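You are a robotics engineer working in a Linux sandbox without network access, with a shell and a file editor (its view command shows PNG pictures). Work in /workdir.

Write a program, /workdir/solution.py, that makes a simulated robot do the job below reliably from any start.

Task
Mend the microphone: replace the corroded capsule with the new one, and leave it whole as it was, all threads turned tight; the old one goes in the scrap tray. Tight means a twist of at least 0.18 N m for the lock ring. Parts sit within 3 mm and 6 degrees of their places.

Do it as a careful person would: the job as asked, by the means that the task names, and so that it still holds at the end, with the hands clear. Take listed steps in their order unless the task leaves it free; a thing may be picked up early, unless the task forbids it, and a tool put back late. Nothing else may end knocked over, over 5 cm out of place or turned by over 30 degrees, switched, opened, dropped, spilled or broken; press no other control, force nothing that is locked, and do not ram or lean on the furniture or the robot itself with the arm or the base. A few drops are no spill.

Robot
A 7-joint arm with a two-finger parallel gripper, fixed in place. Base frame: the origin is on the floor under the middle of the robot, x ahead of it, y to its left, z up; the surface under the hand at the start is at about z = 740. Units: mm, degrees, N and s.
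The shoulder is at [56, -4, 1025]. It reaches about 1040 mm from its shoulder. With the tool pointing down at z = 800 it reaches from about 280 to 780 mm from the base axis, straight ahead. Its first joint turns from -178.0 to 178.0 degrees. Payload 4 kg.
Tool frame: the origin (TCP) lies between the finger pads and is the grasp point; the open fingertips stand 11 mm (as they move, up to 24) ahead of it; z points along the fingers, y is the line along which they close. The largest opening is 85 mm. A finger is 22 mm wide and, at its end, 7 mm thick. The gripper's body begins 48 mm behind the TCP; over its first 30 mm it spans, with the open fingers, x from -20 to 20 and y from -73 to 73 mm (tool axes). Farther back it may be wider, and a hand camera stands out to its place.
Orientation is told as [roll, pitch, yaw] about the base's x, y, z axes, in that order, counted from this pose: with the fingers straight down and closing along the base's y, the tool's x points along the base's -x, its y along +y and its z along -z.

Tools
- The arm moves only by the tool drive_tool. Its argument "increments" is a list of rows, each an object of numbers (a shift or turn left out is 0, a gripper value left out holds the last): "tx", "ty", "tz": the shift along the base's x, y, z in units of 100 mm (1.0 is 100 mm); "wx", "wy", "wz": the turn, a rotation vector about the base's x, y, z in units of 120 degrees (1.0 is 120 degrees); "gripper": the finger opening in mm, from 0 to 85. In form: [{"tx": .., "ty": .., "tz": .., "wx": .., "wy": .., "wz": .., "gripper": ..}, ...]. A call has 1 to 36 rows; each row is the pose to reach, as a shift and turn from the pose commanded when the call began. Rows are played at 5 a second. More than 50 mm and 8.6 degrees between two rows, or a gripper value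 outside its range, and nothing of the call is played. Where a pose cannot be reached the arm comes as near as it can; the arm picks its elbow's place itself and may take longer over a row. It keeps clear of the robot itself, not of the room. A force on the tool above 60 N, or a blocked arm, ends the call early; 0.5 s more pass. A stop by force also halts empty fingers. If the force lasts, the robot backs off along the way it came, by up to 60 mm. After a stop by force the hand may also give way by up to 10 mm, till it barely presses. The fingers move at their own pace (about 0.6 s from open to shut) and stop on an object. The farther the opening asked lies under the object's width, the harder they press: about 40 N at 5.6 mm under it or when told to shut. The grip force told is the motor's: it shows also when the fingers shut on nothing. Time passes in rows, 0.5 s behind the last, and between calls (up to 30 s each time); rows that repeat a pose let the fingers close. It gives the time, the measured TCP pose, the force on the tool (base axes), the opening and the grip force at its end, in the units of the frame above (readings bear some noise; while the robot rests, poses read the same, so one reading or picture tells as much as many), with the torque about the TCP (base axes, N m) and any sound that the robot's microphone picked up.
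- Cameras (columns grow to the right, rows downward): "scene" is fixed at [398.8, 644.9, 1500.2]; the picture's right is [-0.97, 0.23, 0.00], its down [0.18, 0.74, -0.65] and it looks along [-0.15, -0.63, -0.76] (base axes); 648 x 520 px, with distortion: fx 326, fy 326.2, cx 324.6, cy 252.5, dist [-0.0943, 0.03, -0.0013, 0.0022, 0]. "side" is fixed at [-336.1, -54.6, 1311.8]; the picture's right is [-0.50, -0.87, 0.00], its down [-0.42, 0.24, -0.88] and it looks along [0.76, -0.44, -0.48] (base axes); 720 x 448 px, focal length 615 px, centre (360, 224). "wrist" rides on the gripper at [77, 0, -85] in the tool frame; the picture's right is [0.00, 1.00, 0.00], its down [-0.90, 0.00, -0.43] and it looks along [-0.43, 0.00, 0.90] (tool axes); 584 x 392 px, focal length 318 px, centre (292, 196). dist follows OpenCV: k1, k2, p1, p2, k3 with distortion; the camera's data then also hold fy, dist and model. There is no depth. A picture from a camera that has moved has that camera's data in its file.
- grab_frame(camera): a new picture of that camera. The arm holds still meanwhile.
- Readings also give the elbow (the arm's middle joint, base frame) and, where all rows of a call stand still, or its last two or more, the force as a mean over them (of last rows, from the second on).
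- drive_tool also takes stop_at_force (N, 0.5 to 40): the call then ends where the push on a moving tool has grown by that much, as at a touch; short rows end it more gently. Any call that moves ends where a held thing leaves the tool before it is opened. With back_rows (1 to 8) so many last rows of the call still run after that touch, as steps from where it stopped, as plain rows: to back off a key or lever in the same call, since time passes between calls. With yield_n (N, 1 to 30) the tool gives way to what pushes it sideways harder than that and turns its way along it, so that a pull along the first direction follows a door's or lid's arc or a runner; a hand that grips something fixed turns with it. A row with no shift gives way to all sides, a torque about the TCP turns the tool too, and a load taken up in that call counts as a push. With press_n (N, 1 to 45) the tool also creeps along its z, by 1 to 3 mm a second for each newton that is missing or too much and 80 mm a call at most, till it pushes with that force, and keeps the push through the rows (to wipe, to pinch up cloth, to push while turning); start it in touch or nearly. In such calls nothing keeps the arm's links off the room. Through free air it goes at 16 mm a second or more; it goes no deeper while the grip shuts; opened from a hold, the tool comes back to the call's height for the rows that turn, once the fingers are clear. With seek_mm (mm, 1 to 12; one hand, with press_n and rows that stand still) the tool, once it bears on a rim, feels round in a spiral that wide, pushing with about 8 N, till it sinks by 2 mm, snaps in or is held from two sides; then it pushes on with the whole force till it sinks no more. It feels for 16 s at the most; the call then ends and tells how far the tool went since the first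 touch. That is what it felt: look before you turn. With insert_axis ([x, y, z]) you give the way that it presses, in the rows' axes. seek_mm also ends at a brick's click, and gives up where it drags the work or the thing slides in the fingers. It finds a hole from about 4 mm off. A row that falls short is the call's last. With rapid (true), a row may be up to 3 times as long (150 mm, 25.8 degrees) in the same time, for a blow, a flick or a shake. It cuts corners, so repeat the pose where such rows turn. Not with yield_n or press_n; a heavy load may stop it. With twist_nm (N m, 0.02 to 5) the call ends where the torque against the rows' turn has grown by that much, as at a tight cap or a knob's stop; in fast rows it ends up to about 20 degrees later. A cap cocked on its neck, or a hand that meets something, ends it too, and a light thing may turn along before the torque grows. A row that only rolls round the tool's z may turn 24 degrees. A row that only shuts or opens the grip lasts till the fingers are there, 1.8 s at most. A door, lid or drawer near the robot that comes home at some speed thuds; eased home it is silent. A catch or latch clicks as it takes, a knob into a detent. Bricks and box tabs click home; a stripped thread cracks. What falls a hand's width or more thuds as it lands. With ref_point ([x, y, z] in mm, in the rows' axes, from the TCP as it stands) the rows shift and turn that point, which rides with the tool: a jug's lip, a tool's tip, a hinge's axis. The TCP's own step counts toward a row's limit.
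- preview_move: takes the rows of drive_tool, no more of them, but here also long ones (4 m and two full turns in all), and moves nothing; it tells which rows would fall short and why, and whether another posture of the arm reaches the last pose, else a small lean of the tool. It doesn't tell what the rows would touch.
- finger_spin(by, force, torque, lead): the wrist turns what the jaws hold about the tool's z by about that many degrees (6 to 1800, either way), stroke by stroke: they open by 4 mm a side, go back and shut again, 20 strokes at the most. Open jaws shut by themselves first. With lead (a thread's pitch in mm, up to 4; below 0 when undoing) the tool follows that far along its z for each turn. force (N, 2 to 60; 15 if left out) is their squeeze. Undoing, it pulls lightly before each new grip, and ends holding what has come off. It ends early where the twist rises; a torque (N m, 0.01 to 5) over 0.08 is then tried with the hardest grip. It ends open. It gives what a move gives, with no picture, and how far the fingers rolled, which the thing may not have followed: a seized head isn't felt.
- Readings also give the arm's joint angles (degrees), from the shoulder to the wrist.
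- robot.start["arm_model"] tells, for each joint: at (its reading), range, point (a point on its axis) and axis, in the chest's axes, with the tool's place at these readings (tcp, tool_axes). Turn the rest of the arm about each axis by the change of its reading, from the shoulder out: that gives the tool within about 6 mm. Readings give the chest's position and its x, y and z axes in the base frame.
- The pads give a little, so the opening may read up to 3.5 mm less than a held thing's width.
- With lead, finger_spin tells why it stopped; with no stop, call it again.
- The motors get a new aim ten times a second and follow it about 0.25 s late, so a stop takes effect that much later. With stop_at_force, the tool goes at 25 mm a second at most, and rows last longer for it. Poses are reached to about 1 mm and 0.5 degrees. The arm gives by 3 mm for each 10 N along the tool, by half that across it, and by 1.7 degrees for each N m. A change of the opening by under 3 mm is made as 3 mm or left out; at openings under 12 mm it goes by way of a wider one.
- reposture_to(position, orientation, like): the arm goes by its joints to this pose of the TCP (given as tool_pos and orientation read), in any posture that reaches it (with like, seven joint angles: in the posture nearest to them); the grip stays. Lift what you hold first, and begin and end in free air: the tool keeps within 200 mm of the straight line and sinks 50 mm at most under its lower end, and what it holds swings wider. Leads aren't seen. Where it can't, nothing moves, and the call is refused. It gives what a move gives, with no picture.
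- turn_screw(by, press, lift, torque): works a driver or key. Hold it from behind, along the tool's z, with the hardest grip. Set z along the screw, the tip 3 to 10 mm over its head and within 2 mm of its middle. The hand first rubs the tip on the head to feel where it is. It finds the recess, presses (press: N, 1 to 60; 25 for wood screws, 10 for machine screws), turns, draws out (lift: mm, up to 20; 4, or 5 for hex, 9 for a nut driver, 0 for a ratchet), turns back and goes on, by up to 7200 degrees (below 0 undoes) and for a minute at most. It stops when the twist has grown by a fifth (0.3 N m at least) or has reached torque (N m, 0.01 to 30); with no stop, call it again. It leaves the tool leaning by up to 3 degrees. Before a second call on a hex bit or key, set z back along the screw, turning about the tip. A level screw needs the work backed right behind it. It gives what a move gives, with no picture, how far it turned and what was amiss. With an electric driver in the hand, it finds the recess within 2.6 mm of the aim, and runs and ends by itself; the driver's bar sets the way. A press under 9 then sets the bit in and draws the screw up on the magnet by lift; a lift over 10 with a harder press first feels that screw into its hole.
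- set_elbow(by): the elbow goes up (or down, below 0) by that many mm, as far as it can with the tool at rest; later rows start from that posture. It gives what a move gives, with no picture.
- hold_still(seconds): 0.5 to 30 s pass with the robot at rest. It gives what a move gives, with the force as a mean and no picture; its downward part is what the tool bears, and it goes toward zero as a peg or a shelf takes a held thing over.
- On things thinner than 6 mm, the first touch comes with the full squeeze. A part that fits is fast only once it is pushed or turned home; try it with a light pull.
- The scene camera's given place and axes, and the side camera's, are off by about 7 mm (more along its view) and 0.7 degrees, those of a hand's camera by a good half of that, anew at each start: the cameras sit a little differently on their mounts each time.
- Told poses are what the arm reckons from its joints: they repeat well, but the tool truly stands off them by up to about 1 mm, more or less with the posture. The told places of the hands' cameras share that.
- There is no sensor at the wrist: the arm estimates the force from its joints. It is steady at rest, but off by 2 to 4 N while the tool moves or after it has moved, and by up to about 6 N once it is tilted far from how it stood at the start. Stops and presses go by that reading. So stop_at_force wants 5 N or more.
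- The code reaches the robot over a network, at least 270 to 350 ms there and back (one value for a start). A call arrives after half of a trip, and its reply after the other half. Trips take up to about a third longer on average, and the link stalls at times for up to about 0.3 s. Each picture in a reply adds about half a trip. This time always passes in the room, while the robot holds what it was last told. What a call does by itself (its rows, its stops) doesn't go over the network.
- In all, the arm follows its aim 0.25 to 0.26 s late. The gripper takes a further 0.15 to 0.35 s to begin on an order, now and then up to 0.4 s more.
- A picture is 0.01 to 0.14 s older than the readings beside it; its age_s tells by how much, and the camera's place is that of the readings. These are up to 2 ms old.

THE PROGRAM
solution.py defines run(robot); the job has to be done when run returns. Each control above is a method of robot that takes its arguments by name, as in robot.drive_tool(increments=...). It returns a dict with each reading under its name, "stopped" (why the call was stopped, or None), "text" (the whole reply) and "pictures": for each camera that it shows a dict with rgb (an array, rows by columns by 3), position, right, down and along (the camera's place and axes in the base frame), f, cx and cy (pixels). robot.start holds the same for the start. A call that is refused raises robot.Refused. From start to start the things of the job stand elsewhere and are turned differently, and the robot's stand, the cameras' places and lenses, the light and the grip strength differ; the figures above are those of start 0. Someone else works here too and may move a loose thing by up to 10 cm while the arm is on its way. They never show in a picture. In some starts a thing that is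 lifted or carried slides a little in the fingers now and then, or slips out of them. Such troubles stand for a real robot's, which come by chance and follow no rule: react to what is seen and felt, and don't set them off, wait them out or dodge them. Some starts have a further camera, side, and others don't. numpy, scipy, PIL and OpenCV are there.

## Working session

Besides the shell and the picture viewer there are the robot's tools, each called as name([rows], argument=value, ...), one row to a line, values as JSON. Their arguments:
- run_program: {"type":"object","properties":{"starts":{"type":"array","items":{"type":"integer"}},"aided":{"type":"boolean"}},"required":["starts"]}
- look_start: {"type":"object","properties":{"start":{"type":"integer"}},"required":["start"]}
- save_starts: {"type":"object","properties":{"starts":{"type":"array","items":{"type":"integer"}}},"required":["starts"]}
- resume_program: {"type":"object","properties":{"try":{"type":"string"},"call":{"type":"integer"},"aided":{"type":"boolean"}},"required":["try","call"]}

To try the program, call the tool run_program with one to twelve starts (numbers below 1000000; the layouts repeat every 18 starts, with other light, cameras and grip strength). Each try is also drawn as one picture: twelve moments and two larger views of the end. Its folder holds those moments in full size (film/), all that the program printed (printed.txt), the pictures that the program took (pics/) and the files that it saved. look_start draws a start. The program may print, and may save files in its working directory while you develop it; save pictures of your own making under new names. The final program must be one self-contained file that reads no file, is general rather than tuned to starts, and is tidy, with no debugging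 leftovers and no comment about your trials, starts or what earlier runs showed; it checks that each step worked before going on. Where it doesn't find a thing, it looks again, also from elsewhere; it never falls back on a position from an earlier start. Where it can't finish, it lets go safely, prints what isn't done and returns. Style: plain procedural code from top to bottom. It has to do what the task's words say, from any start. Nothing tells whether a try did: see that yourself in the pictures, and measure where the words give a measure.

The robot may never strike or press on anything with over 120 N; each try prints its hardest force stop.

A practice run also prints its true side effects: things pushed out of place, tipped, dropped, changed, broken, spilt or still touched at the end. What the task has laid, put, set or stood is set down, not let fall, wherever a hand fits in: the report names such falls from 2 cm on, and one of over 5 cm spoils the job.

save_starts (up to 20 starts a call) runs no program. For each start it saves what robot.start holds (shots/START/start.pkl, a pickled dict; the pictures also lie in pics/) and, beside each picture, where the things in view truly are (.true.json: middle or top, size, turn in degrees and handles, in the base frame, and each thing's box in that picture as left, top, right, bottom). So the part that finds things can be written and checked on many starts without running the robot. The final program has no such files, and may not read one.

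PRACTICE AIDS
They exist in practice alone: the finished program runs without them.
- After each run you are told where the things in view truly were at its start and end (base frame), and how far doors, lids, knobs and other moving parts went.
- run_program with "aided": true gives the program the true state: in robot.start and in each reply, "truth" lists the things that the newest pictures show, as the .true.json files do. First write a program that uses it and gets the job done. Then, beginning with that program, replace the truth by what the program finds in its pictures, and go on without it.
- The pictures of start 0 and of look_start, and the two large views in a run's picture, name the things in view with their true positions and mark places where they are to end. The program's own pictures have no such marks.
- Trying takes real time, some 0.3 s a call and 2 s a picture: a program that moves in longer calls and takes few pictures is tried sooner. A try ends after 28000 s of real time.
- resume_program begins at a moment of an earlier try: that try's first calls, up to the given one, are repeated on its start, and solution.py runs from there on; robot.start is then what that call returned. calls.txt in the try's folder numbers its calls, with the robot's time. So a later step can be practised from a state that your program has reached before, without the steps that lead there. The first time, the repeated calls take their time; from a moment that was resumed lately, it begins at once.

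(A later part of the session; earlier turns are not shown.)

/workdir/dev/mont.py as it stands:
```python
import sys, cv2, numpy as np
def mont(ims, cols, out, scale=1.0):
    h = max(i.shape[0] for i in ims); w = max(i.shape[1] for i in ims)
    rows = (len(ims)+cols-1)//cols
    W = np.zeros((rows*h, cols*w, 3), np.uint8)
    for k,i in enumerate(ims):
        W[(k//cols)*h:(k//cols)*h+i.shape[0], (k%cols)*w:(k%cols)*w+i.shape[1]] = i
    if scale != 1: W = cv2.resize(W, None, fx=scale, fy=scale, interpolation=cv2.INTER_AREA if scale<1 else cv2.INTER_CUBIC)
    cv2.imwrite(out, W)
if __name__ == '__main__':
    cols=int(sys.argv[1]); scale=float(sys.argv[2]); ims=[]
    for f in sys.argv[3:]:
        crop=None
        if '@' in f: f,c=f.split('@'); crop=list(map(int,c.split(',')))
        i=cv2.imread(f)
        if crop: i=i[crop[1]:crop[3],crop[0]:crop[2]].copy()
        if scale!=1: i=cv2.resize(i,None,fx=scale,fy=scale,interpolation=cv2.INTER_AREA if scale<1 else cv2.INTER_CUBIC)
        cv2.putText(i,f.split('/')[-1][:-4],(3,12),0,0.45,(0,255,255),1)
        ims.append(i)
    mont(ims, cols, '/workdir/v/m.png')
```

```bash
cd /workdir && cat src/c*.py src/d*.py
```

```text
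# ---------------------------------------------------------------- finding things

def tint(colours):
    """Log colour as warmth, redness and brightness."""
    r, g, b = np.moveaxis(np.log(np.asarray(colours, np.float32) + 6), -1, 0)
    return np.stack([r - b, r - g, g], -1)


def centre_map(point):
    ticks = (np.arange(CELLS) - CELLS / 2) * CELL
    state['grid'] = np.stack(np.broadcast_arrays(ticks[:, None], ticks[None], 0.0), -1) + at_height(point, TABLE)


def cell_of(points):
    cells = np.round((points[..., :2] - state['grid'][0, 0, :2]) / CELL).astype(int)
    return tuple(np.moveaxis(np.clip(cells, 0, CELLS - 1), -1, 0))


def around(pose, radius):
    return np.linalg.norm(state['grid'] - at_height(pose[0], TABLE), axis=-1) < radius


def laid_flat(view, image, height):
    """An image that belongs to the view, thrown onto the map at a height; and where that is in sight."""
    pixels = project(view, state['grid'] + height * UP)
    return sample(image, pixels), sample(view['hidden'], pixels) == 0


def roughness(view):
    logs = np.log(view['image'].mean(2) + 10)
    fine = np.minimum(abs(logs - cv2.GaussianBlur(logs, (0, 0), 2)), 0.05)
    return np.minimum(cv2.GaussianBlur(fine, (0, 0), 3) / 0.025, 1) ** 2


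def patches(views, name, within=True):
    """The spots on the map that look most like a round patch of a thing's colour, and of mesh for the basket."""
    _, colour, radius, inner, height = THINGS[name]
    total, count = np.zeros((2, CELLS, CELLS), np.float32)
    for view in views:
        spread = [0.25, 0.13, 0.7 if name == 'basket' else 0.5]
        likeness = np.exp(-0.5 * (((tint(view['image']) - tint(colour)) / spread) ** 2).sum(-1))
        flat, seen = laid_flat(view, np.float32(likeness * (roughness(view) if name == 'basket' else 1)), height)
        total += flat * seen
        count += seen
    ticks = np.arange(-(3 * radius // CELL), 3 * radius // CELL + 1) * CELL
    apart = np.hypot(ticks[:, None], ticks) - inner
    core, halo = (np.exp(-0.5 * (apart / (share * (radius - inner))) ** 2) for share in (0.55, 1.1))
    score = cv2.filter2D(total / (count + 0.3), -1, np.float32(core / core.sum() - halo / halo.sum()))
    score *= within & state['vacant'] & (score == ndimage.maximum_filter(score, int(radius / CELL)))
    best = np.argsort(-score, axis=None)[:8]
    return list(state['grid'].reshape(-1, 3)[best[score.flat[best] > 0.2 * score.max()]])


def resting_poses(name, spot):
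    """The ways in which a thing may rest at a spot."""
    if name not in RESTS:
        return [upright(spot, yaw) for yaw in range(0, 1 if name == 'microphone' else 180, 10)]
    poses = [resting(name, LIES, spot, yaw) for yaw in range(0, 360, 12)]
    if 'capsule' not in name:
        return [resting(name, STANDS, spot, 0)] + ([resting(name, ON_ITS_HEAD, spot, 0)] + poses) * (name in fallen)
    if name == 'new capsule' and places['holder'] and distance(upright(at_height(spot, TABLE)), places['holder']) < 20:
        return poses + [resting(name, STANDS, spot, yaw) for yaw in range(0, 180, 12)]
    return poses


def search(views, name, spots):
    """The pose in which a thing rests near one of the spots, or None."""
    model, best, quality = model_of(name), None, 0.48
    if name == 'new capsule' and places['holder']:
        spots = spots + [places['holder'][0]]
    for spot in spots:
        reach = 7.5 if 'capsule' in name else 25
        guesses = [best_shift(views, model, pose, reach) for pose in resting_poses(name, spot)]
        for _, pose in sorted(guesses, key=lambda guess: -guess[0])[:6 if name in fallen else 3]:
            for slack, doubt in [(slack_of(name, pose), 0)] + [(ASKEW, 0.08)] * (name in fallen):
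                pose, found = fit(views, model, pose, slack, (6, 4, 2.5))
                if found - doubt > quality:
                    best, quality = pose, found - doubt
    return best


def find_mat(views):
    """The pose of the blue mat under the microphone, with its x pointing away from the robot."""
    warmth = np.full((CELLS, CELLS), np.inf, np.float32)
    for view in views:
        flat, seen = laid_flat(view, cv2.GaussianBlur(tint(view['image'])[..., 0], (0, 0), 1.5), 0)
        warmth[seen] = np.minimum(warmth, flat)[seen]
    middle = state['grid'][CELLS // 2, CELLS // 2]
    apart = np.linalg.norm(state['grid'] - middle, axis=-1)
    usual = np.percentile(warmth[abs(apart - 100) < 25], 25)
    blue = np.where(warmth < np.inf, np.clip((usual + 0.1 - warmth) / 0.05, -1, 1), 0).astype(np.float32)
    choices = []
    for yaw in outward(middle) + np.arange(-60, 61, 4):
        outside = (abs(placed(state['grid'], inverse(upright(middle, yaw)))[..., :2]) - MAT_HALVES).max(-1)
        score = cv2.filter2D(blue, -1, np.float32(-np.sign(outside) * (outside < 30)), borderType=cv2.BORDER_CONSTANT)
        score[apart > 260] = 0
        choices.append((score.max(), upright(state['grid'].reshape(-1, 3)[score.argmax()], yaw)))
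    return fit(views, MAT, max(choices, key=lambda choice: choice[0])[1], TURNING, (10, 6, 4, 2.5))[0]


def off_mat(points):
    """How far points lie outside the mat; below zero on it."""
    return (abs(placed(points, inverse(state['mat']))[..., :2]) - MAT_HALVES).max(-1)


def bare_ground(view):
    """The pixels that show bare mat or bench: smooth areas that reach the mat or its sides, and shadows on the bench."""
    logs = cv2.GaussianBlur(np.log(view['image'] + 10), (0, 0), 1.0)
    slope = np.hypot(*(np.linalg.norm(cv2.Sobel(logs, -1, *d) / 8, axis=2) for d in ((1, 0), (0, 1))))
    deep, wide = MAT_HALVES
    seeds = silhouette(view, [box((-deep, deep - 10), (-wide - 20, wide + 20), (0,))], state['mat'], 0) > view['hidden']
    limit = 2.2 * np.median(slope[seeds]) + 0.012 if seeds.any() else 0
    labels, count = ndimage.label(cv2.erode(np.uint8((slope < limit) & (view['hidden'] == 0)), np.ones((3, 3))))
    tints, ground, bench = tint(cv2.GaussianBlur(view['image'], (0, 0), 1.2)), np.zeros(count + 1, bool), []
    for label in np.flatnonzero(np.bincount(labels[seeds], minlength=1)[1:] > 120) + 1:
        usual = np.median(tints[labels == label], 0)
        ground[label] = -0.4 < usual[0] < 0.42 and usual[2] > np.median(tints[seeds, 2]) - 0.45
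        bench += [usual] * int(ground[label])
    mask = cv2.dilate(np.uint8(ground[labels]), disc(4))
    if bench:
        shaded = (abs(tints - max(bench, key=lambda usual: usual[0]) + [0, 0, 0.6]) < [0.045, 0.04, 0.6]).all(-1)
        mask |= cv2.dilate(cv2.erode(np.uint8(shaded), disc(2)), disc(3))
    return cv2.morphologyEx(mask, cv2.MORPH_CLOSE, disc(3))


def map_clutter(views):
    """How high unknown things may stand: all space is taken but that through which ground was seen.

    Only broad things beside the mat are taken to be tall, and cards lean back behind it.
    """
    masks = []
    for view in views:
        mask = bare_ground(view)
        for name, pose in places.items():
            if pose:
                mask |= silhouette(view, [points for points, _ in model_of(name)], pose, 6)
        masks.append(mask.astype(np.float32))
    heights = np.zeros((CELLS, CELLS))
    for height in range(6, 80, 8):
        free = np.zeros((CELLS, CELLS), bool)
        for view, mask in zip(views, masks):
            flat, seen = laid_flat(view, mask, height)
            free |= seen & (flat > 0.5)
        heights[~ndimage.binary_closing(free, border_value=1)] = height + 8 if height < 78 else np.inf
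    deep, wide = MAT_HALVES
    back, side, _ = np.moveaxis(placed(state['grid'], inverse(state['mat'])), -1, 0)
    leaning = 1.5 * (back - deep)
    broad = cv2.dilate(cv2.erode(np.uint8(heights > 70), disc(14)), disc(20))
    highest = np.where(off_mat(state['grid']) < 5, 18, np.maximum(leaning, np.where(broad, 84, 60)) * (back > -deep))
    card = np.maximum(leaning, 0) * (abs(side) < wide + 15)
    state['clutter'] = np.where(card > 0, card, np.minimum(heights, highest))


def free_room(but, with_clutter=True):
    """For each height, in steps of 5, the distance from each cell to what stands there; below zero inside it."""
    heights = state['clutter'] * with_clutter
    solids = [placed(points, pose) for name, pose in places.items() if pose and name not in but for points, _ in model_of(name)]
    for points in solids:
        mask = np.zeros((CELLS, CELLS), np.uint8)
        cv2.fillConvexPoly(mask, cv2.convexHull(np.stack(cell_of(points)[::-1], -1).astype(np.int32)), 1)
        heights = np.maximum(heights, mask * (points[:, 2].max() - TABLE + 2))
    layers = [np.uint8(heights > level) for level in range(0, 330, 5)]
    return CELL * np.array([cv2.distanceTransform(1 - taken, cv2.DIST_L2, 5).clip(0, 99)
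                            - cv2.distanceTransform(taken, cv2.DIST_L2, 5).clip(0, 99) for taken in layers])


def clearance(room, points, pose):
    world = placed(points, pose)
    levels = np.clip((world[:, 2] - TABLE) // 5, 0, len(room) - 1).astype(int)
    return room[(levels,) + cell_of(world)].min()


# ---------------------------------------------------------------- moving

def tool_pose():
    reading = state['reading']
    return np.array(reading['tool_pos'], float), rot('xyz', reading['orientation']) @ hand(180)


def measure_arm(start):
    joints = np.array(start['arm_model']['point'], float)
    state['shoulder'] = at_height(joints[0], joints[1, 2]) @ np.array(start['chest axes']) + start['chest position']
    state['links'] = [np.linalg.norm(a - b) for a, b in
                      ((joints[1], joints[3]), (joints[3], joints[5]), (joints[5], start['arm_model']['tcp']))]


def outward(point):
    """The azimuth in which the arm points to get there."""
    return heading(point - state['shoulder'])


def wrist_of(tool):
    return tool[0] - state['links'][2] * tool[1][:, 2] - state['shoulder']


def swing_and_azimuth(rotation):
    """Split a tool's rotation into a lean and the camera's azimuth without that lean."""
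    axis = np.cross(-UP, rotation[:, 2])
    swing = axis * np.degrees(np.arccos(np.clip(-rotation[2, 2], -1, 1))) / (np.linalg.norm(axis) + 1e-12)
    return swing, heading(turn_by(-swing) @ rotation[:, 0])


def twist_of(tool):
    """How far the camera is turned from pointing away from the robot."""
    return wrap(swing_and_azimuth(tool[1])[1] - outward(tool[0]))


def comfortable(tool):
    """Whether the arm, elbow up, takes this pose well inside the ranges of its joints."""
    upper, lower, _ = state['links']
    wrist = wrist_of(tool)
    span = np.linalg.norm(wrist)
    if not 280 < span < upper + lower - 20 or np.hypot(*wrist[:2]) < 220:
        return False
    rise = np.arcsin(wrist[2] / span) - np.arccos((span ** 2 + lower ** 2 - upper ** 2) / (2 * span * lower))
    forearm = np.cos(rise) * toward(heading(wrist)) + np.sin(rise) * UP
    hinge = np.cross(tool[1][:, 2], forearm)
    bend = np.degrees(np.arccos(forearm @ tool[1][:, 2]))
    roll = np.degrees(np.arctan2(-hinge @ tool[1][:, 0], hinge @ tool[1][:, 1]))
    twist = twist_of(tool)
    return 12 < bend < 108 and max(abs(roll), abs(twist)) < 163 and abs(roll - twist) < 100


def eased(tool):
    """The pose with the fingers swung outward as far as the arm needs to reach it."""
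    point, rotation = tool
    for _ in range(100):
        if np.linalg.norm(wrist_of((point, rotation))) < sum(state['links'][:2]) - 16:
            break
        rotation = turn_by(0.5 * toward(outward(point) - 90)) @ rotation
    return point, rotation


def note(reading, aim=None):
    """Keep a reading, and with it the commanded pose as the mean of what the last readings tell of it."""
    state['reading'] = reading
    state['snapped'] |= 'snap' in reading['text']
    now = tool_pose()
    if aim is None or distance(aim, now) > 2.5:
        state['aim'], state['calls'] = now, 1
    else:
        state['calls'] += 1
        share = 1 / min(state['calls'], 8)
        state['aim'] = aim[0] + share * (now[0] - aim[0]), turn_by(share * turn_of(now[1] @ aim[1].T)) @ aim[1]
    return reading


def gripping():
    return state['reading']['finger_gap'] > 4 and state['reading']['finger_force'] > 0.7


def drive(poses, gap=None, origin=None, **options):
    """Play poses as rows, each a step from the commanded pose."""
    point, rotation = origin or state['aim']
    rows = []
    for to, turned in poses:
        steps = np.r_[(to - point) / 100, turn_of(turned @ rotation.T) / 120]
        rows.append(dict(zip(('tx', 'ty', 'tz', 'wx', 'wy', 'wz'), steps.tolist())))
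        if gap is not None:
            rows[-1]['gripper'] = float(gap)
    reading = state['robot'].drive_tool(increments=rows, **options)
    note(reading, None if reading['stopped'] or 'press_n' in options else poses[-1])
    if state['held'] and ('left the tool' in (reading['stopped'] or '') or not gripping()):
        note(state['robot'].hold_still(seconds=1), state['aim'])
        if not gripping():
            raise Slipped
    return reading


def move(goal, step=30.0, turn_step=7.0, **options):
    """A short, straight move."""
    point, rotation = state['aim']
    shift, turn = goal[0] - point, turn_of(goal[1] @ rotation.T)
    count = int(np.clip(np.ceil(max(np.linalg.norm(shift) / step, np.linalg.norm(turn) / turn_step)), 1, 36))
    return drive([(point + share * shift, turn_by(share * turn) @ rotation)
                  for share in np.arange(1, count + 1) / count], **options)


def rise(by, **options):
    return move(raised(state['aim'], by), **options)


def roll(by, **options):
    return move((state['aim'][0], rot('z', by) @ state['aim'][1]), **options)


def set_gap(gap):
    return drive([state['aim']] * 3, gap)


def travel(goal, gap=None):
    """Go up, across with the hand upright and the wrist turning within its range, and down to the goal."""
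    start = state['aim']
    swing, last_swing = swing_and_azimuth(start[1])[0], swing_and_azimuth(goal[1])[0]
    joint = state['reading']['joint angles'][6]
    first = np.r_[start[0], swing, joint + wrap(twist_of(start) - joint)]
    last = np.r_[goal[0], last_swing, twist_of(goal)]
    stops = [first, last]
    if np.linalg.norm(last[:2] - first[:2]) > 20 or np.linalg.norm(last[3:] - first[3:]) > 15:
        above, over = (np.r_[stop[:2], max(stop[2], CRUISE), stop[3:]] for stop in stops)
        level = np.r_[1, 1, 1, 0, 0, 0, 1] if np.linalg.norm(last_swing - swing) > 30 or abs(last[6] - first[6]) > 60 else 1
        stops = [first, above, above * level, over * level, over, last]
    poses, (stride, turn) = [start], (22, 5) if state['held'] else (40, 8)
    for stop, following in zip(stops, stops[1:]):
        way = np.linspace(stop, following, int(np.linalg.norm((following - stop) * ([0.2] * 3 + [1] * 4))) + 2)
        way = [eased((at[:3], turn_by(at[3:6]) @ hand(outward(at[:3]) + at[6]))) for at in way]
        for here, ahead in zip(way, way[1:]):
            if distance(ahead, poses[-1]) > stride or np.linalg.norm(turn_of(ahead[1] @ poses[-1][1].T)) > turn:
                poses.append(here)
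        poses.append(way[-1])
    for done in range(0, len(poses) - 1, 20):
        stopped = drive(poses[done + 1:done + 21], gap, poses[done])['stopped']
        if stopped and 'left the tool' in stopped:
            return travel(goal, gap)
        if stopped:
            raise RuntimeError('the arm was stopped on its way: ' + stopped)


def descend(goal, beyond=0.0):
    """Feel down to the goal, and slowly beyond it, passing brief jolts; tell how far above it the tool ends."""
    touched = np.inf
    for _ in range(6):
        slow = beyond and state['aim'][0][2] - goal[0][2] < 9
        stopped = move(raised(goal, -beyond if slow else 6 * (beyond > 0)), 2 if slow else 30, stop_at_force=7)['stopped']
        above = tool_pose()[0][2] - goal[0][2]
        if stopped and (above < 2 or touched - above < 1) or not stopped and (slow or not beyond):
            break
        touched = above if stopped else touched
    return above
```

```bash
cd /workdir && sed -n 1,330p src/e*.py
```

```text
# ---------------------------------------------------------------- keeping track of the bench

def look_from(point, azimuth, lean=0.0):
    travel((point, hand(azimuth, lean)))
    return look()


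def overview(pose, spread=1.0):
    """High pictures of the bench around a pose whose x points away from the robot."""
    spots = [(-90, -210 * spread, 360), (40, 0, 360), (-110, 150 * spread, 360)]
    if (state['aim'][0] - pose[0]) @ pose[1][:, 1] > 0:
        spots.reverse()
    return [look_from(placed(np.array(spot), pose), heading(pose[1][:, 0]), 25) for spot in spots]


def find_microphone():
    """Look along the bench for the microphone, and learn from it how the camera sits on the hand."""
    first, model, lens_slack = outward(state['aim'][0]), model_of('microphone'), (4, 4, 4, 0.5, 0.5, 0.5)
    for turn in (0, 30, -30, 60, -60, 95, -95, 130, -130):
        state['lens'] = np.zeros(6)
        azimuth = np.clip(first + turn, -160, 160)
        view = look_from(at_height(state['shoulder'] + 430 * toward(azimuth), TABLE + 400), azimuth, 25)
        centre_map(view['position'])
        pose = search([view], 'microphone', patches([view], 'microphone'))
        if not pose:
            continue
        azimuth = outward(pose[0])
        views = overview(upright(pose[0], azimuth))
        pose, quality = fit(views, model, pose, SLIDING, (12, 7, 4, 2.5), lens_slack)
        if quality < 0.55:
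            continue
        state['lens'] = np.zeros(6)
        near = [look_from(pose[0] + height * UP + aside * toward(azimuth + twist + 90), azimuth + twist, lean)
                for twist, height, aside, lean in ((0, 220, 0, 25), (45, 280, 70, 0), (135, 205, 0, 0),
                                                   (-45, 205, 0, 0), (-135, 280, -70, 0))]
        pose, quality = fit(near, model, pose, SLIDING, (14, 8, 4, 2.5), lens_slack)
        if quality > 0.7:
            places['microphone'] = pose
            centre_map(pose[0])
            state['mat'] = find_mat(views)
            centre_map(state['mat'][0])
            return
    raise RuntimeError('the microphone was not found')


def survey(spread=1.0, within=True):
    """Find every thing anew and map what stands around."""
    views = state['views'] = overview(state['mat'], spread)
    within &= off_mat(state['grid']) < 160 * max(spread, 1)
    for name, pose in places.items():
        if not pose or fit(views, model_of(name), pose, slack_of(name, pose), (4, 2.5))[1] < 0.5:
            places[name] = search(views, name, patches(views, name, within)) or pose
    map_clutter(views)


def refit(views, name):
    """Bring a thing's pose up to date; tell whether it is still about where it was."""
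    pose, model, least = places[name], model_of(name), 0.5
    if name == 'microphone':
        pose, quality = fit(views, STAND, pose, SLIDING)
        least = 0 if quality > 0.6 else least
        if 'basket' not in fitted:
            pose = max((upright(pose[0], yaw) for yaw in range(0, 180, 6)),
                       key=lambda pose: agreement(views, model[2:], pose, 2))
    elif name in fallen:
        pose = search(views, name, [pose[0]]) or pose
    pose, quality = fit(views, model, pose, slack_of(name, pose), (9, 5, 2.5, 2.5))
    if quality < least or np.hypot(*(pose[0] - places[name][0])[:2]) > 10:
        return False
    places[name] = pose
    return True


def look_at(name, both_sides):
    spot = places[name][0]
    top = max(points[:, 2].max() for points, _ in model_of(name))
    height = TABLE + top + 42 if name == 'microphone' and not state['held'] else CRUISE
    side = 90 if state['reading']['joint angles'][6] > 0 else -90
    twists = (side, -side) if both_sides else (0,)
    return [look_from(at_height(spot, height), outward(spot) + twist) for twist in twists]


def locate(name, both_sides=False):
    """Measure a thing's pose from just above it. If it is not where it was, search near by, then all over."""
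    unseen = np.ones((CELLS, CELLS), bool)
    for spread in (0, 0, 0, 1.0, 0, 1.7, 0, 0.3, 0, 1.0, 0, 0):
        if places[name]:
            views = look_at(name, both_sides or name in fallen)
            if refit(views, name):
                return views
            fallen.update({name} & set(RESTS))
            found = search(views, name, patches(views, name, unseen & around(places[name], 150)))
            if not found and both_sides:
                unseen &= ~around(places[name], 40)
            places[name] = found or (None if both_sides else places[name])
        if spread and not places[name]:
            survey(spread, unseen.copy())
        both_sides = True
    raise RuntimeError(f'the {name} was not found')


def spots_on_mat(margin, spacing):
    spots = state['grid'][::spacing, ::spacing].reshape(-1, 3)
    return spots[off_mat(spots) < -margin]


def workable(tool):
    return comfortable(tool) and comfortable(raised(tool, 50))


def best_of(choices, lack):
    """The choice with the highest score, which comes first in it; the next best each time the way was blocked."""
    if not choices:
        raise RuntimeError(lack)
    return sorted(choices, key=lambda choice: -choice[0])[state['blocked'] % len(choices)]


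# ---------------------------------------------------------------- holding things

def close_on(name, pose, tool, width):
    """Go down around a thing and grip it; on a miss, open and go back up."""
    opening = state['reading']['finger_gap']
    move(raised(tool, state['aim'][0][2] - tool[0][2]))
    if descend(tool) > 2.5:
        state['blocked'] += 1
    else:
        gap = set_gap(SQUEEZE[name])['finger_gap']
        if gripping() and (name == 'foam' or gap > width - 4.5) and gap < width + 4.5:
            point, rotation = compose(inverse(state['aim']), pose)
            point[1] = (pose[0] - tool[0]) @ tool[1][:, 1]
            state.update(held=name, hold=(point, rotation), blocked=0)
            return True
        set_gap(opening)
    rise(50)
    return False


def pick_up(name, tool, opening, width):
    """Take a thing off the bench, after a last look from just above it."""
    was = places[name]
    travel(raised(tool, 45), opening)
    pose, quality = fit([look()], model_of(name), was, slack_of(name, was)[:6] + (0, 0, 0))
    tool = compose(pose, compose(inverse(was), tool))
    if quality < 0.4 or distance(pose, was) > 5 or not close_on(name, pose, tool, width):
        return False
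    del places[name]
    return True


def holding_at(pose):
    """The tool's pose that gives the held thing this pose."""
    return compose(pose, inverse(state['hold']))


def measure_hold():
    """See how the held thing sits between the fingers, in which it may have slid."""
    view, hold = look(), state['hold']
    point, rotation = view['tool']
    view.update(hidden=view['fingers'], position=(view['position'] - point) @ rotation, axes=rotation.T @ view['axes'])
    fits = [fit([view], model_of(state['held']), (hold[0] + shift, hold[1]), (2, 0.5, 2, 0, 3, 0, 0, 3, 0), (5, 2.5))
            for shift in box((-5, 0, 5), (0,), (-7, -3.5, 0, 3.5, 7))]
    pose, quality = max(fits, key=lambda found: found[1] - distance(found[0], hold) / 150)
    if quality > 0.4 and distance(pose, hold) < 12:
        state['hold'] = pose


def let_go(opening):
    state['held'] = None
    set_gap(opening)
    rise(50)


def free_spot(name, rest):
    """The pose in which the held part is best put down: with room for the hand, also to take it aslant if it lies."""
    room, points, choices = free_room([name]), hand_points(opening_for(name)), []
    target = places['holder' if name == 'new capsule' else 'microphone']
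    for spot in spots_on_mat(35, 8):
        space = clearance(room, lathe((40 if rest == LIES else 30, 2)), upright(spot))
        inward = placed(spot, inverse(state['mat']))[0] + MAT_HALVES[0]
        poses = [resting(name, rest, spot, yaw) for yaw in range(0, 360, 10) if space > 3]
        later = [rest == STANDS or workable(slanted_grasp(name, pose)) for pose in poses]
        for k, pose in enumerate(poses):
            if later[k - 1] and later[k] and later[(k + 1) % 36] and workable(holding_at(pose)):
                tools = [holding_at(pose)] + ([slanted_grasp(name, pose)] if rest == LIES else [])
                margin = min([35, space + 5] + [clearance(room, points, tool) + 5 for tool in tools])
                cost = distance(pose, target) / 25 + abs(twist_of(tools[0])) / 60 - min(inward, 140) / 20
                choices.append((margin - cost, pose))
    return best_of(choices, f'there is no room for the {name}')[1]


def set_down(pose):
    """Lower the held part until it rests in this pose, and let go."""
    name, gap = state['held'], state['reading']['finger_gap']
    travel(raised(holding_at(pose), 30))
    descend(holding_at(pose), 10)
    places[name] = pose
    let_go(max(opening_for(name), gap + 10))


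# ---------------------------------------------------------------- turning parts the right way up

def opening_for(name):
    return ACROSS[name] + (13 if 'capsule' in name else 22)


def grip_point(name, rest, lean):
    """Where in the tool's frame to hold a part's middle so that the fingertips stay just off the bench."""
    height = RESTS[name][rest][1]
    aside = -6.5 * lean / 55 if height < 15 else 0
    depth = (height - 2.5 - (11 - abs(aside)) * np.sin(np.radians(abs(lean)))) / np.cos(np.radians(lean))
    return np.array([aside, 0, max(fingertip(ACROSS[name]) - depth, 0)])


def slanted_grasp(name, pose):
    """The tool's pose from which a quarter turn about the closing line brings a part nearer to standing."""
    rest, rests = rest_of(pose), RESTS[name]
    points = grip_point(name, rest, 55), grip_point(name, rest - 1, 55 - rests[rest][0] + rests[rest - 1][0])
    rotation = hand(heading(pose[1][:, 0]) + 90, 55)
    return pose[0] - rotation @ max(points, key=lambda point: point[2]), rotation


def steep_grasp(name):
    """The roomiest way to take a lying part from above: its score, the tool's pose, the opening and the width."""
    room, solid_room, choices = free_room([name]), free_room([name], False), []
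    middle, ahead = places[name][0], heading(-places[name][1][:, 2])
    across = [(0, shift, ACROSS[name]) for shift in box((0, -12, 12) if name != 'ring' else (0,), (0,), (0, 10))]
    for turn, shift, width in STEEP_GRIPS if 'capsule' in name else across:
        ways = []
        for spare, side, lean in box((13, 7), (0, 180), range(-30, 31, 10)):
            points, rotation = hand_points(width + spare), hand(ahead + turn + side, lean)
            tool = middle + rot('z', ahead) @ shift - rotation @ grip_point(name, LIES, lean), rotation
            if workable(tool):
                tips = points[:, 2] > 0
                margin = min(clearance(room, points[tips], tool) + 6, clearance(room, points[~tips], tool), 16)
                margin += 4 * min(clearance(solid_room, points, tool) - 3, 0)
                cost = abs(lean) / 10 + abs(turn) / 10 + np.linalg.norm(shift) / 8 - spare / 6
                ways.append((margin - cost, tool, width + spare, width))
        choices += sorted(ways, key=lambda way: way[0])[-1:]
    return best_of(choices, f'the {name} lies out of reach')


def take_lying(name):
    """Pick a lying part up from above, or move a part aside that stands in the way; tell whether it is held."""
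    score, *grasp = steep_grasp(name)
    near = [(distance(pose, places[name]), other) for other, pose in places.items()
            if other in ('foam', 'ring', 'basket') and rest_of(pose) == STANDS]
    if score > 0 or not near or min(near)[0] > 110:
        return pick_up(name, *grasp)
    if stand_up(min(near)[1]) and take_standing(min(near)[1]):
        put_aside()
    return False


def standing_grasps(name, pose, room):
    """The ways to take a standing part from above, a capsule by its faces, each after its score."""
    keyed, choices = 'capsule' in name, []
    points = hand_points(WIDTH[name] + 20)
    for azimuth in heading(pose[1][:, 0]) + np.r_[0, 180] if keyed else outward(pose[0]) + np.arange(-150, 151, 30):
        for lean in (0, -7, 7, -14, 14) + (() if keyed else (-21, 21)):
            tool = pose[0] - GRIP[name] * hand(azimuth, lean)[:, 2], hand(azimuth, lean)
            if workable(tool):
                choices.append((min(clearance(room, points, tool), 15) - abs(lean) / 2 - abs(twist_of(tool)) / 90, tool))
    return choices


def take_standing(name):
    tool = best_of(standing_grasps(name, places[name], free_room([name])), f'the {name} is out of reach')[1]
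    return pick_up(name, tool, WIDTH[name] + 20, WIDTH[name])


def put_in_holder():
    """Stand the held capsule in the holder, turned so that the hand has most room; else lay it down."""
    name, choices = state['held'], []
    room, points = free_room([name]), hand_points(50)
    for yaw in range(0, 360, 10):
        pose = resting(name, STANDS, places['holder'][0], yaw)
        if workable(holding_at(pose)):
            later = max([score for score, _ in standing_grasps(name, pose, room)], default=-99)
            choices.append((min(clearance(room, points, holding_at(pose)), 25) + min(later - 8, 0), pose))
    goal = best_of([choice for choice in choices if choice[0] > -15], 'there is no room at the holder')[1]
    travel(raised(holding_at(goal), 35))
    measure_hold()
    move(raised(holding_at(goal), 25))
    if descend(holding_at(goal), 8) < 5:
        places[name] = goal
        let_go(50)
    else:
        set_down(free_spot(name, LIES))


def put_aside():
    name = state['held']
    if name == 'new capsule':
        put_in_holder()
    else:
        set_down(free_spot(name, LIES if name == 'old capsule' else STANDS))


def stand_up(name):
    """Work toward a part standing the right way up, the capsule in its holder; tell whether it does."""
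    close = locate(name, not places[name] or rest_of(places[name]) != STANDS)
    rest = rest_of(places[name])
    if rest == STANDS:
        tilt = np.degrees(np.arccos(min(places[name][1][2, 2], 1)))
        if tilt < (9 if 'capsule' in name else 3) and abs(places[name][0][2] - TABLE - RESTS[name][STANDS][1]) < 4:
            return True
        if take_standing(name):
            put_aside()
        return False
    map_clutter(close + state['views'])
    room, points, pose = free_room([name]), hand_points(opening_for(name)), places[name]
    poses = [pose] if rest == LIES else [(pose[0], rot('z', yaw) @ pose[1]) for yaw in range(0, 360, 10)]
    ways = [(min(clearance(room, points, slanted_grasp(name, pose)), 30), pose)
            for pose in poses if workable(slanted_grasp(name, pose))]
    if rest == LIES and (not ways or ways[0][0] < 7 or state['blocked']):
        if take_lying(name):
            set_down(free_spot(name, LIES))
        return False
    places[name] = best_of([way for way in ways if way[0] > -5], f'there is no room to turn the {name} over')[1]
    if name == 'new capsule':
        locate('holder')
    if pick_up(name, slanted_grasp(name, places[name]), opening_for(name), ACROSS[name]):
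        if name == 'new capsule':
            put_in_holder()
        else:
            set_down(free_spot(name, rest - 1))
    return False
```

```bash
cd /workdir && sed -n 331,600p src/e*.py; cat dev/hooks.py dev/drop.py dev/tools2.py dev/sv.py dev/ed.py
```

```text
# ---------------------------------------------------------------- the parts of the microphone

def seat_of(name):
    point, rotation = raised(places['microphone'], SEAT[name])
    return point, rotation if 'capsule' in name else np.eye(3)


def least_twisted(tools):
    return min(tools, key=lambda tool: (not workable(tool), abs(twist_of(tool))))


def grip_fitted(name, above=0):
    """Grip a part that is on the microphone; tell whether that worked."""
    locate('microphone')
    pose = raised(seat_of(name), above)
    azimuths = heading(pose[1][:, 0]) + np.r_[0, 180] if 'capsule' in name else [outward(pose[0])]
    tool = least_twisted([(pose[0] + GRIP[name] * UP, hand(azimuth)) for azimuth in azimuths])
    travel((at_height(tool[0], state['aim'][0][2]), tool[1]), min(WIDTH[name] + 24, 85))
    return close_on(name, pose, tool, WIDTH[name])


def lift_off(name):
    """Draw the held part straight up until it is clear of the microphone."""
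    if 'capsule' in name:
        rise(25, step=2)
    clear = raised(state['aim'], ENTRY[name] + 20)
    for _ in range(3):
        if not move(clear, stop_at_force=10)['stopped']:
            fitted.remove(name)
            return
    raise RuntimeError(f'the {name} does not come off')


def unscrew():
    """Loosen the ring while pressing the microphone onto the mat, then spin it off."""
    if state['screwed on'] > THREAD:
        rise(-7)
        roll(60)
        rise(7)
    state['screwed on'] = 0
    for _ in range(4):
        if 'come off' in (note(state['robot'].finger_spin(by=-1800, force=30, lead=-1))['stopped'] or ''):
            set_gap(0)
            return
    raise RuntimeError('the ring does not come off its thread')


def screw_tight():
    """Spin the ring down its thread, then tighten it while pressing the microphone onto the mat."""
    for _ in range(5):
        reading = note(state['robot'].finger_spin(by=900, force=20, lead=1, torque=0.25))
        state['screwed on'] += reading['fingers rolled']
        if reading['stopped']:
            set_gap(0)
            rise(-6)
            tight = 'torque' in (roll(-36, turn_step=1.5, twist_nm=0.35)['stopped'] or '')
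            rise(3)
            if tight:
                return
    raise RuntimeError('the ring does not get tight')


def seated(name):
    """Look from two sides whether a part sits in its place; a ring must also have gone down its whole thread."""
    views, seat = locate('microphone', True), seat_of(name)
    pose, quality = fit(views, shown_when_fitted(name), seat, (1, 1, 4, 2, 2, 0, 0, 0, 0), (12, 7, 4, 2.5))
    return quality > 0.4 and distance(pose, seat) < 2.5 and (name != 'ring' or state['screwed on'] > THREAD)


def find_lost():
    """Find out where the part went that slipped out of the fingers: back onto the microphone, or to the bench."""
    name, state['held'] = state['held'], None
    spot = upright(at_height(state['aim'][0], TABLE))
    print(f'the {name} slipped out of the fingers')
    travel(raised(state['aim'], max(CRUISE - state['aim'][0][2], 20)))
    set_gap(85)
    fitted[:] = [part for part in fitted if part != name] + [name]
    if distance(spot, places['microphone']) < 20 and grip_fitted(name):
        let_go(opening_for(name))
        return
    fitted.remove(name)
    survey()
    fallen.add(name)
    places[name], state['blocked'] = resting(name, LIES, spot[0], 0), 0


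def take_off(name):
    """Take a part off the microphone and stand it on the mat, the new capsule in its holder."""
    if name in fitted:
        if not grip_fitted(name):
            return False
        if name == 'ring':
            unscrew()
        lift_off(name)
        put_aside()
    return name not in fallen or stand_up(name)


def in_tray():
    views = locate('tray')
    inside = (abs(placed(state['grid'], inverse(places['tray']))[..., :2]) < [48, 38]).all(-1)
    flat, seen = laid_flat(views[0], tint(views[0]['image']), 14)
    return (inside & seen & (flat[..., 0] < 0.7)).sum() * CELL ** 2


def lay_in_tray(tilts, height):
    """Set the held capsule down in the tray so that it comes to lie along it."""
    gap = state['reading']['finger_gap']
    locate('tray')
    room, points, choices = free_room(['tray']), hand_points(gap + 28), []
    for side in (-90, 90):
        for tilt in tilts:
            rotation = places['tray'][1] @ rot('xz', (tilt, side))
            disc = places['tray'][0] - 22 * toward(heading(rotation[:, 2])) + 33 * rotation[:, 2]
            tool = eased(raised(holding_at((at_height(disc, TABLE + height), rotation)), 30))
            choices.append((min(clearance(room, points, raised(tool, -30)), 20) - abs(twist_of(tool)) / 20, tool))
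    tool = max(choices, key=lambda choice: choice[0])[1]
    travel(tool)
    descend(raised(tool, -30), 15)
    let_go(max(40, gap + 12))


def scrap(name):
    if name in fitted:
        if not grip_fitted(name):
            return False
        lift_off(name)
        lay_in_tray((-12, 12), 37)
    if in_tray() > 120:
        places.pop(name, None)
        return True
    places.setdefault(name)
    map_clutter(locate(name, True) + state['views'])
    if take_lying(name):
        lay_in_tray((100,), 13)
    return False


def hover(name):
    """Carry the held part to above its seat, and give the tool's pose that seats it."""
    for _ in range(3):
        seat = seat_of(name)
        tools = [holding_at((seat[0], rot('z', yaw) @ seat[1])) for yaw in range(0, 360, 180 if 'capsule' in name else 15)]
        tool = least_twisted(tools)
        travel(raised(tool, ENTRY[name] + 28))
        pose, quality = fit([look()], STAND, places['microphone'], SLIDING)
        if quality > 0.5 and distance(pose, places['microphone']) < 2.5:
            return tool
        locate('microphone', True)
    raise RuntimeError('the microphone does not stay where it was seen')


def press_home(tool):
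    """Set the held capsule's pins on the socket and press, harder each time; tell whether it snapped in."""
    state['snapped'] = False
    descend(raised(tool, 10), 14)
    for options in ({'press_n': 22}, {'press_n': 33}, {'press_n': 45}):
        if not state['snapped']:
            drive([state['aim']] * 10, insert_axis=[0, 0, -1], **options)
    rise(state['reading']['ft_force'][2] / 2)
    return state['snapped']


def plug_in(name):
    if name in fitted:
        if not grip_fitted(name):
            return False
        tool = state['aim']
    else:
        locate('microphone', True)
        if not (stand_up(name) and take_standing(name)):
            return False
        tool = hover(name)
        fitted.append(name)
    if not press_home(tool):
        lift_off(name)
        put_aside()
        return False
    let_go(40)
    return True


def put_back(name):
    if name not in fitted:
        if not (stand_up(name) and take_standing(name)):
            return False
        above = descend(hover(name), 10)
        fitted.append(name)
        if above > 15:
            lift_off(name)
            put_aside()
            return False
        let_go(opening_for(name))
    if name == 'ring':
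        if not grip_fitted(name, 3):
            return False
        screw_tight()
        let_go(opening_for(name))
    return True


# ---------------------------------------------------------------- the job

def attempt(step, name):
    """Repeat a step until it tells that it is done."""
    state['blocked'] = 0
    for _ in range(12):
        try:
            if step(name):
                return
        except Slipped:
            find_lost()
    raise RuntimeError(f'the {name} could not be handled')


def mount(step, name):
    """Put a part on the microphone, anew while it does not look seated."""
    for tries_left in (2, 1, 0):
        attempt(step, name)
        if seated(name):
            return
        if tries_left:
            attempt(take_off, name)
    print(f'the {name} is on the microphone, but it does not look seated')


def give_up():
    """Put down what the hand holds, where it is if there is no better way, and draw back."""
    try:
        if state['held'] and state['held'] not in fitted:
            put_aside()
    except (RuntimeError, Slipped, state['robot'].Refused):
        state['held'] = None
        if gripping():
            descend((at_height(state['aim'][0], TABLE + 20), state['aim'][1]))
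    let_go(min(state['reading']['finger_gap'] + 20, 85))


def begin(robot):
    state.update({'robot': robot, 'lens': np.zeros(6), 'held': None, 'vacant': True, 'snapped': False, 'screwed on': np.inf})
    fallen.clear()
    places.clear()
    places.update(dict.fromkeys(('microphone', 'holder', 'tray', 'new capsule')))
    fitted[:] = ['old capsule', 'basket', 'ring', 'foam']
    note(robot.start)
    measure_arm(robot.start)


def run(robot):
    begin(robot)
    try:
        find_microphone()
        survey()
        attempt(stand_up, 'new capsule')
        survey()
        state['vacant'] = ~ndimage.binary_erosion(state['clutter'] > 0, disc(4))
        for name in ('foam', 'ring', 'basket'):
            attempt(take_off, name)
        attempt(scrap, 'old capsule')
        mount(plug_in, 'new capsule')
        for name in ('basket', 'ring', 'foam'):
            mount(put_back, name)
        rise(60)
        print('the microphone is mended')
    except (RuntimeError, robot.Refused) as trouble:
        missing = [name for name in ('new capsule', 'basket', 'ring', 'foam') if name not in fitted]
        print(f'not done: {trouble}; not on the microphone: {", ".join(missing) or "nothing"}')
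        give_up()


# ======== development hooks
import pickle as _pk, time as _tm, traceback as _tb
_log = open('log.txt', 'w')
_T = {}
_NAMES = {'microphone': 'studio microphone', 'holder': 'capsule holder', 'tray': 'scrap tray', 'new capsule': 'capsule', 'old capsule': 'corroded capsule',
          'foam': 'foam windshield', 'ring': 'lock ring', 'basket': 'mesh basket'}
np.set_printoptions(precision=1, suppress=True)
def _fmt(x):
    if isinstance(x, tuple) and len(x) == 2 and getattr(x[1], 'shape', None) == (3, 3):
        return '<%s yaw %.1f tilt %.1f>' % (x[0], heading(x[1][:, 0]), np.degrees(np.arccos(np.clip(abs(x[1][2, 2]), 0, 1))))
    if isinstance(x, (tuple, list)): return '(' + ', '.join(_fmt(y) for y in x[:4]) + ')' if len(x) < 8 else '..'
    if isinstance(x, dict): return 'v%s' % x.get('n', '')
    if isinstance(x, np.ndarray): return str(x) if x.size < 10 else '..'
    if isinstance(x, float): return '%.2f' % x
    return str(x)
def _say(*a):
    print('  ' * _T.get('depth', 0) + ' '.join(x if isinstance(x, str) else _fmt(x) for x in a), file=_log, flush=True)
def _tr(name):
    for t in _T.get('truth') or []:
        if t['name'] == _NAMES.get(name) and 'centre' in t: return 'T %s y%s t%s' % (t['centre'], t['yaw'], t['tilt'])
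    return ''
def _watch(r, n):
    tool = np.array(r['tool_pos'], float), rot('xyz', r['orientation']) @ hand(180)
    last = _T.setdefault('last', {})
    for name, full in _NAMES.items():
        t = next((t for t in r['truth'] or [] if t['name'] == full and 'centre' in t), None)
        if not t: continue
        c = np.array(t['centre'], float); held = state.get('held') == name
        _T.setdefault('rel', {})[name] = compose(inverse(tool), (c, rot('z', t['yaw']) @ rot('x', t['tilt'])))
        if held:
            rel = compose(inverse(tool), (c, rot('z', t['yaw']) @ rot('x', t['tilt'])))
            was = last.get(name)
            if not was or was[0] != 'held': was = last[name] = ('held', _T.get('grip_rel', rel), _T.get('grip_tilt', t['tilt']))
            if distance(rel, was[1]) > 2.2 and r['finger_force'] > 0.8 or r['finger_force'] <= 0.8 and distance(rel, was[1]) > 15:
                _say('!! SLID', name, '#%d' % n, 'in tool', was[1][0], '->', rel[0], _tr(name), 'tool', tool, 'gap', r['finger_gap']); last[name] = ('held', rel, t['tilt'])
        else:
            was = last.get(name)
            if was and was[0] == 'free' and np.linalg.norm(c - was[1]) > 3.5: _say('!! MOVED', name, '#%d' % n, was[1], '->', _tr(name), 'tool', tool)
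            if not was or was[0] != 'free' or np.linalg.norm(c - was[1]) > 3.5: last[name] = ('free', c)
def _drop(self, f, kw):
    rng = _T.setdefault('rng', np.random.default_rng(int(abs(sum(self.start['tool_pos'])) * 10 + self.start['pictures']['wrist']['rgb'].sum() % 9973)))
    rows = kw['increments']; name = state.get('held')
    lifting = kw.get('stop_at_force') == 10
    if not name or 'gripper' in rows[0] or _T.setdefault('drops', []).count(name) >= _T.get('most', 1): return f(**kw)
    if not (lifting and rng.random() < _T.get('lift', 0) or len(rows) > 3 and name not in fitted and set(kw) == {'increments'} and rng.random() < _T['drop'].get(name, 0)):
        return f(**kw)
    _T['drops'].append(name); k = int(rng.integers(1, min(len(rows), _T.get('early', 99))))
    if lifting:
        s = rng.uniform(0.4, 1); rows = [{a: b * s for a, b in r.items()} for r in rows]; rows.append(rows[-1]); k = len(rows) - 1
    rows = [dict(r) for r in rows[:k + 3]]; rows += [dict(rows[-1])] * 2
    for r in rows[k:]: r['gripper'] = min(state['reading']['finger_gap'] + 9, 85)
    r = f(increments=rows); s1 = r['stopped']; r = f(increments=[{'gripper': 0}] * 4)
    _say('!! DROP', name, 'row', k, str(r['tool_pos']), str(s1)[:60], str(r['stopped'])[:60]); r['stopped'] = 'the held thing left the tool'
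    return r
class _Robot:
    def __init__(self, r): self._r = r; self.start = r.start; self.Refused = r.Refused; self.calls = 0; self.pics = 0
    def __getattr__(self, k):
        f = getattr(self._r, k)
        def call(**kw):
            r = _drop(self, f, kw) if k == 'drive_tool' and _T.get('drop') else f(**kw); self.calls += 1
            if 'truth' in r: _T['truth'] = r['truth']
            if 'truth' in r and 'tool_pos' in r: _watch(r, self.calls)
            if k == 'grab_frame':
                self.pics += 1; _T['pic'] = r['pictures']['wrist']
            else:
                heard = [l for l in r['text'].split('\n') if l.startswith(('heard', 'fingers rolled')) or 'short' in l or 'since' in l]
                opts = {a: b for a, b in kw.items() if a != 'increments'}
                if heard or r['stopped'] or 'press_n' in opts or k != 'drive_tool' or abs(r['ft_force'][2]) > 8 or _T.get('verbose'):
                    _say('#%d' % self.calls, k, str(opts), 't', r['time_s'], str(r['tool_pos']), 'F', str(r['ft_force']), 'Mz', r['moment'][2], 'gap', r['finger_gap'], r['finger_force'], str(heard), (r['stopped'] or '')[:160])
            return r
        return call
def _wrap(name, after=None):
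    f = globals()[name]
    def g(*a, **k):
        if name not in ('best_of', 'close_on', 'measure_hold', 'descend'): _say('>', name, *a, '#%d t%.0f' % (state['robot'].calls, state['reading']['time_s']))
        _T['depth'] = _T.get('depth', 0) + 1
        try: r = f(*a, **k)
        finally: _T['depth'] -= 1
        if r is not None or after: _say('<', name, r, *(after(*a) if after else ()))
        return r
    globals()[name] = g
_look = look
def look():
    v = _look(); v['n'] = state['robot'].pics
    p = dict(_T['pic']); p['rgb'] = cv2.imencode('.png', p['rgb'])[1]
    p.update(tool=v['tool'], gap=state['reading']['finger_gap'], truth=_T.get('truth'), call=state['robot'].calls,
             state={k: x for k, x in state.items() if k in ('lens', 'held', 'hold', 'width', 'mat', 'shoulder', 'links')}, places=dict(places), fitted=list(fitted), fallen=list(fallen))
    _pk.dump(p, open('v%03d.pkl' % v['n'], 'wb'))
    return v
_fit = fit
def fit(views, model, pose, *a, **k):
    r = _fit(views, model, pose, *a, **k)
    if not _T.get('quiet'): _say('fit', views, 'moved', r[0][0] - pose[0], 'turn', turn_of(r[0][1] @ pose[1].T), 'q %.2f' % r[1])
    else: _T['qs'].append(round(float(r[1]), 2))
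    return r
_search = search
def search(views, name, *a):
    _say('spots', str([s[:2].round().tolist() for s in a[0]])) if _T.get('verbose') else 0
    _T['quiet'] = True; _T['qs'] = []
    r = _search(views, name, *a); _T['quiet'] = False
    _say('search', name, r, str(sorted(_T['qs'])[::-1][:5]), _tr(name)); return r
_close_on = close_on
def close_on(name, *a):
    r = _close_on(name, *a)
    if name in _T.get('rel', {}): _T['grip_rel'] = _T['rel'][name]
    else: _T.pop('grip_rel', None)
    return r
_held = lambda *a: ('hold', state.get('hold'), 'world', compose(tool_pose(), state['hold']) if state.get('hold') else None, _tr(state['held']))
for _n, _a in dict(find_microphone=lambda: (state['lens'], state['mat']), survey=None, locate=lambda n, *a: (places[n], _tr(n)), close_on=lambda *a: _held() + ('gap', state['reading']['finger_gap'], state['reading']['finger_force']), measure_hold=_held,
                   set_down=None, stand_up=None, find_lost=lambda: (str(list(places)), str(fitted)), plug_in=None, scrap=None, unscrew=None, screw_tight=None, in_tray=lambda: (_tr('old capsule'),), seated=lambda n: (_tr(n),), give_up=None, lift_off=None, fell_back=None, press_home=lambda t: (_tr('new capsule'),), slide_on=lambda n, t: (_tr(n),), hover=None, descend=None,
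                   take_off=None, scrap_old_capsule=None, bring_down=lambda n, *a: (_tr(n),), fit_new_capsule=None, put_back=None, best_of=None).items():
    if _n in globals(): _wrap(_n, _a)
_give_up = give_up
def give_up():
    _say(_tb.format_exc()); _give_up()
_run = run
def run(robot):
    t0 = _tm.time(); r = _Robot(robot)
    try: _run(r)
    except Exception:
        _say(_tb.format_exc()); print(_tb.format_exc()[-120:])
    print('calls', r.calls, 'pics', r.pics, 'sim', state['reading']['time_s'], 'real', round(_tm.time() - t0))
_T.update(drop={'new capsule':0.08,'old capsule':0.2,'foam':0.2,'ring':0.2,'basket':0.2}, lift=0.4, early=8)
import pickle, glob, sys, types, numpy as np, cv2
sys.path.insert(0,'/workdir/dev')
from mont import mont
def build(*names):
    M = types.ModuleType('M')
    files = sorted(glob.glob('/workdir/src/*.py'))
    exec(compile(''.join(open(f).read() for f in files), 'main', 'exec'), M.__dict__)
    M.state.update(lens=np.zeros(6), held=None, vacant=True, blocked=0, snapped=False, shoulder=np.array([56., -4, 1025]))
    return M
def load(M, path):
    p = pickle.load(open(path, 'rb')); v = M.make_view(p, p['tool'], p['gap']); v['truth'] = p.get('truth'); v['rgb'] = p['rgb']; v['gap'] = p['gap']; return v
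def truth(v, name):
    for t in v['truth'] or []:
        if t['name'] == name and 'centre' in t: return t
def draw(M, view, items, k=3, half=None, gamma=0.7, label=None):
    im = (np.clip(view['rgb'][:, :, ::-1] / 255., 0, 1) ** gamma * 255).astype(np.uint8)
    im = cv2.resize(im, None, fx=k, fy=k, interpolation=cv2.INTER_CUBIC); c = None
    for model, pose in items:
        if pose is None: continue
        px = M.outline(view, model, pose)[1]
        for u in px: cv2.circle(im, tuple(int(round((x + .5) * k - .5)) for x in u), 1, (0, 255, 0), -1)
        if c is None and len(px): c = ((px.min(0) + px.max(0)) / 2 * k).astype(int)
    if half:
        if c is None: c = np.array(im.shape[1::-1]) // 2
        im = cv2.copyMakeBorder(im, half, half, half, half, cv2.BORDER_CONSTANT); im = im[c[1]:c[1] + 2 * half, c[0]:c[0] + 2 * half].copy()
    if label: cv2.putText(im, label, (3, 14), 0, 0.5, (0, 255, 255), 1)
    return im
def loadv(M, run, n):
    p = pickle.load(open(sorted(glob.glob(f'/workdir/runs/{run}*/v{n:03d}.pkl'), key=len)[0], 'rb'))
    p['rgb'] = cv2.imdecode(p['rgb'], 1)
    M.state.update(p['state']); M.places.clear(); M.places.update(p['places']); M.fitted[:] = p['fitted']
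    if run[:3] <= '021':
        for k, dz in (('foam', 26), ('ring', 8), ('basket', 30)):
            if M.places.get(k): M.places[k] = M.raised(M.places[k], dz)
            if M.state['held'] == k: M.state['hold'] = M.compose(M.state['hold'], M.upright([0, 0, dz]))
    M.fallen.clear(); M.fallen.update(p.get('fallen', []))
    if 'mat' in p['state']:
        if isinstance(M.state['mat'][0], tuple): M.state['mat'] = M.state['mat'][0]
        M.centre_map(M.state['mat'][0])
    v = M.make_view(p, p['tool'], p['gap']); v.update(truth=p['truth'], rgb=p['rgb'], gap=p['gap'], call=p['call'], n=n); return v
def heat(M, h): return cv2.applyColorMap(np.uint8(np.clip(h * 1.6, 0, 255)), cv2.COLORMAP_JET)
# sv.py run cols scale n[:name] ...  draws known things on saved views
from tools2 import *
M=build(); run=sys.argv[1]; cols=int(sys.argv[2]); k=float(sys.argv[3]); ims=[]
for a in sys.argv[4:]:
    v=loadv(M,run,int(a)); items=[(M.model_of(n),p) for n,p in M.places.items() if p]
    im=draw(M,v,items,k,label=f'v{a} #{v["call"]}')
    if M.state['held']:
        for u in M.outline(dict(v,hidden=v['fingers']),M.THINGS[M.state['held']][0],M.compose(v['tool'],M.state['hold']))[1]: cv2.circle(im,tuple(int((x+.5)*k) for x in u),1,(255,0,255),-1)
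    ims.append(im)
mont(ims,cols,'/workdir/v/m.png')
def sub(path, old, new):
    s = open(path).read(); assert s.count(old) == 1, (path, old, s.count(old)); open(path, 'w').write(s.replace(old, new))
def between(path, a, b, new):
    s = open(path).read(); i = s.index(a); j = s.index(b, i) if b else len(s); open(path, 'w').write(s[:i] + new + s[j:])
A, B, C, D, J, H = ['/workdir/' + p for p in ('src/a_base.py', 'src/b_see.py', 'src/c_find.py', 'src/d_move.py', 'src/e_job.py', 'dev/hooks.py')]
```

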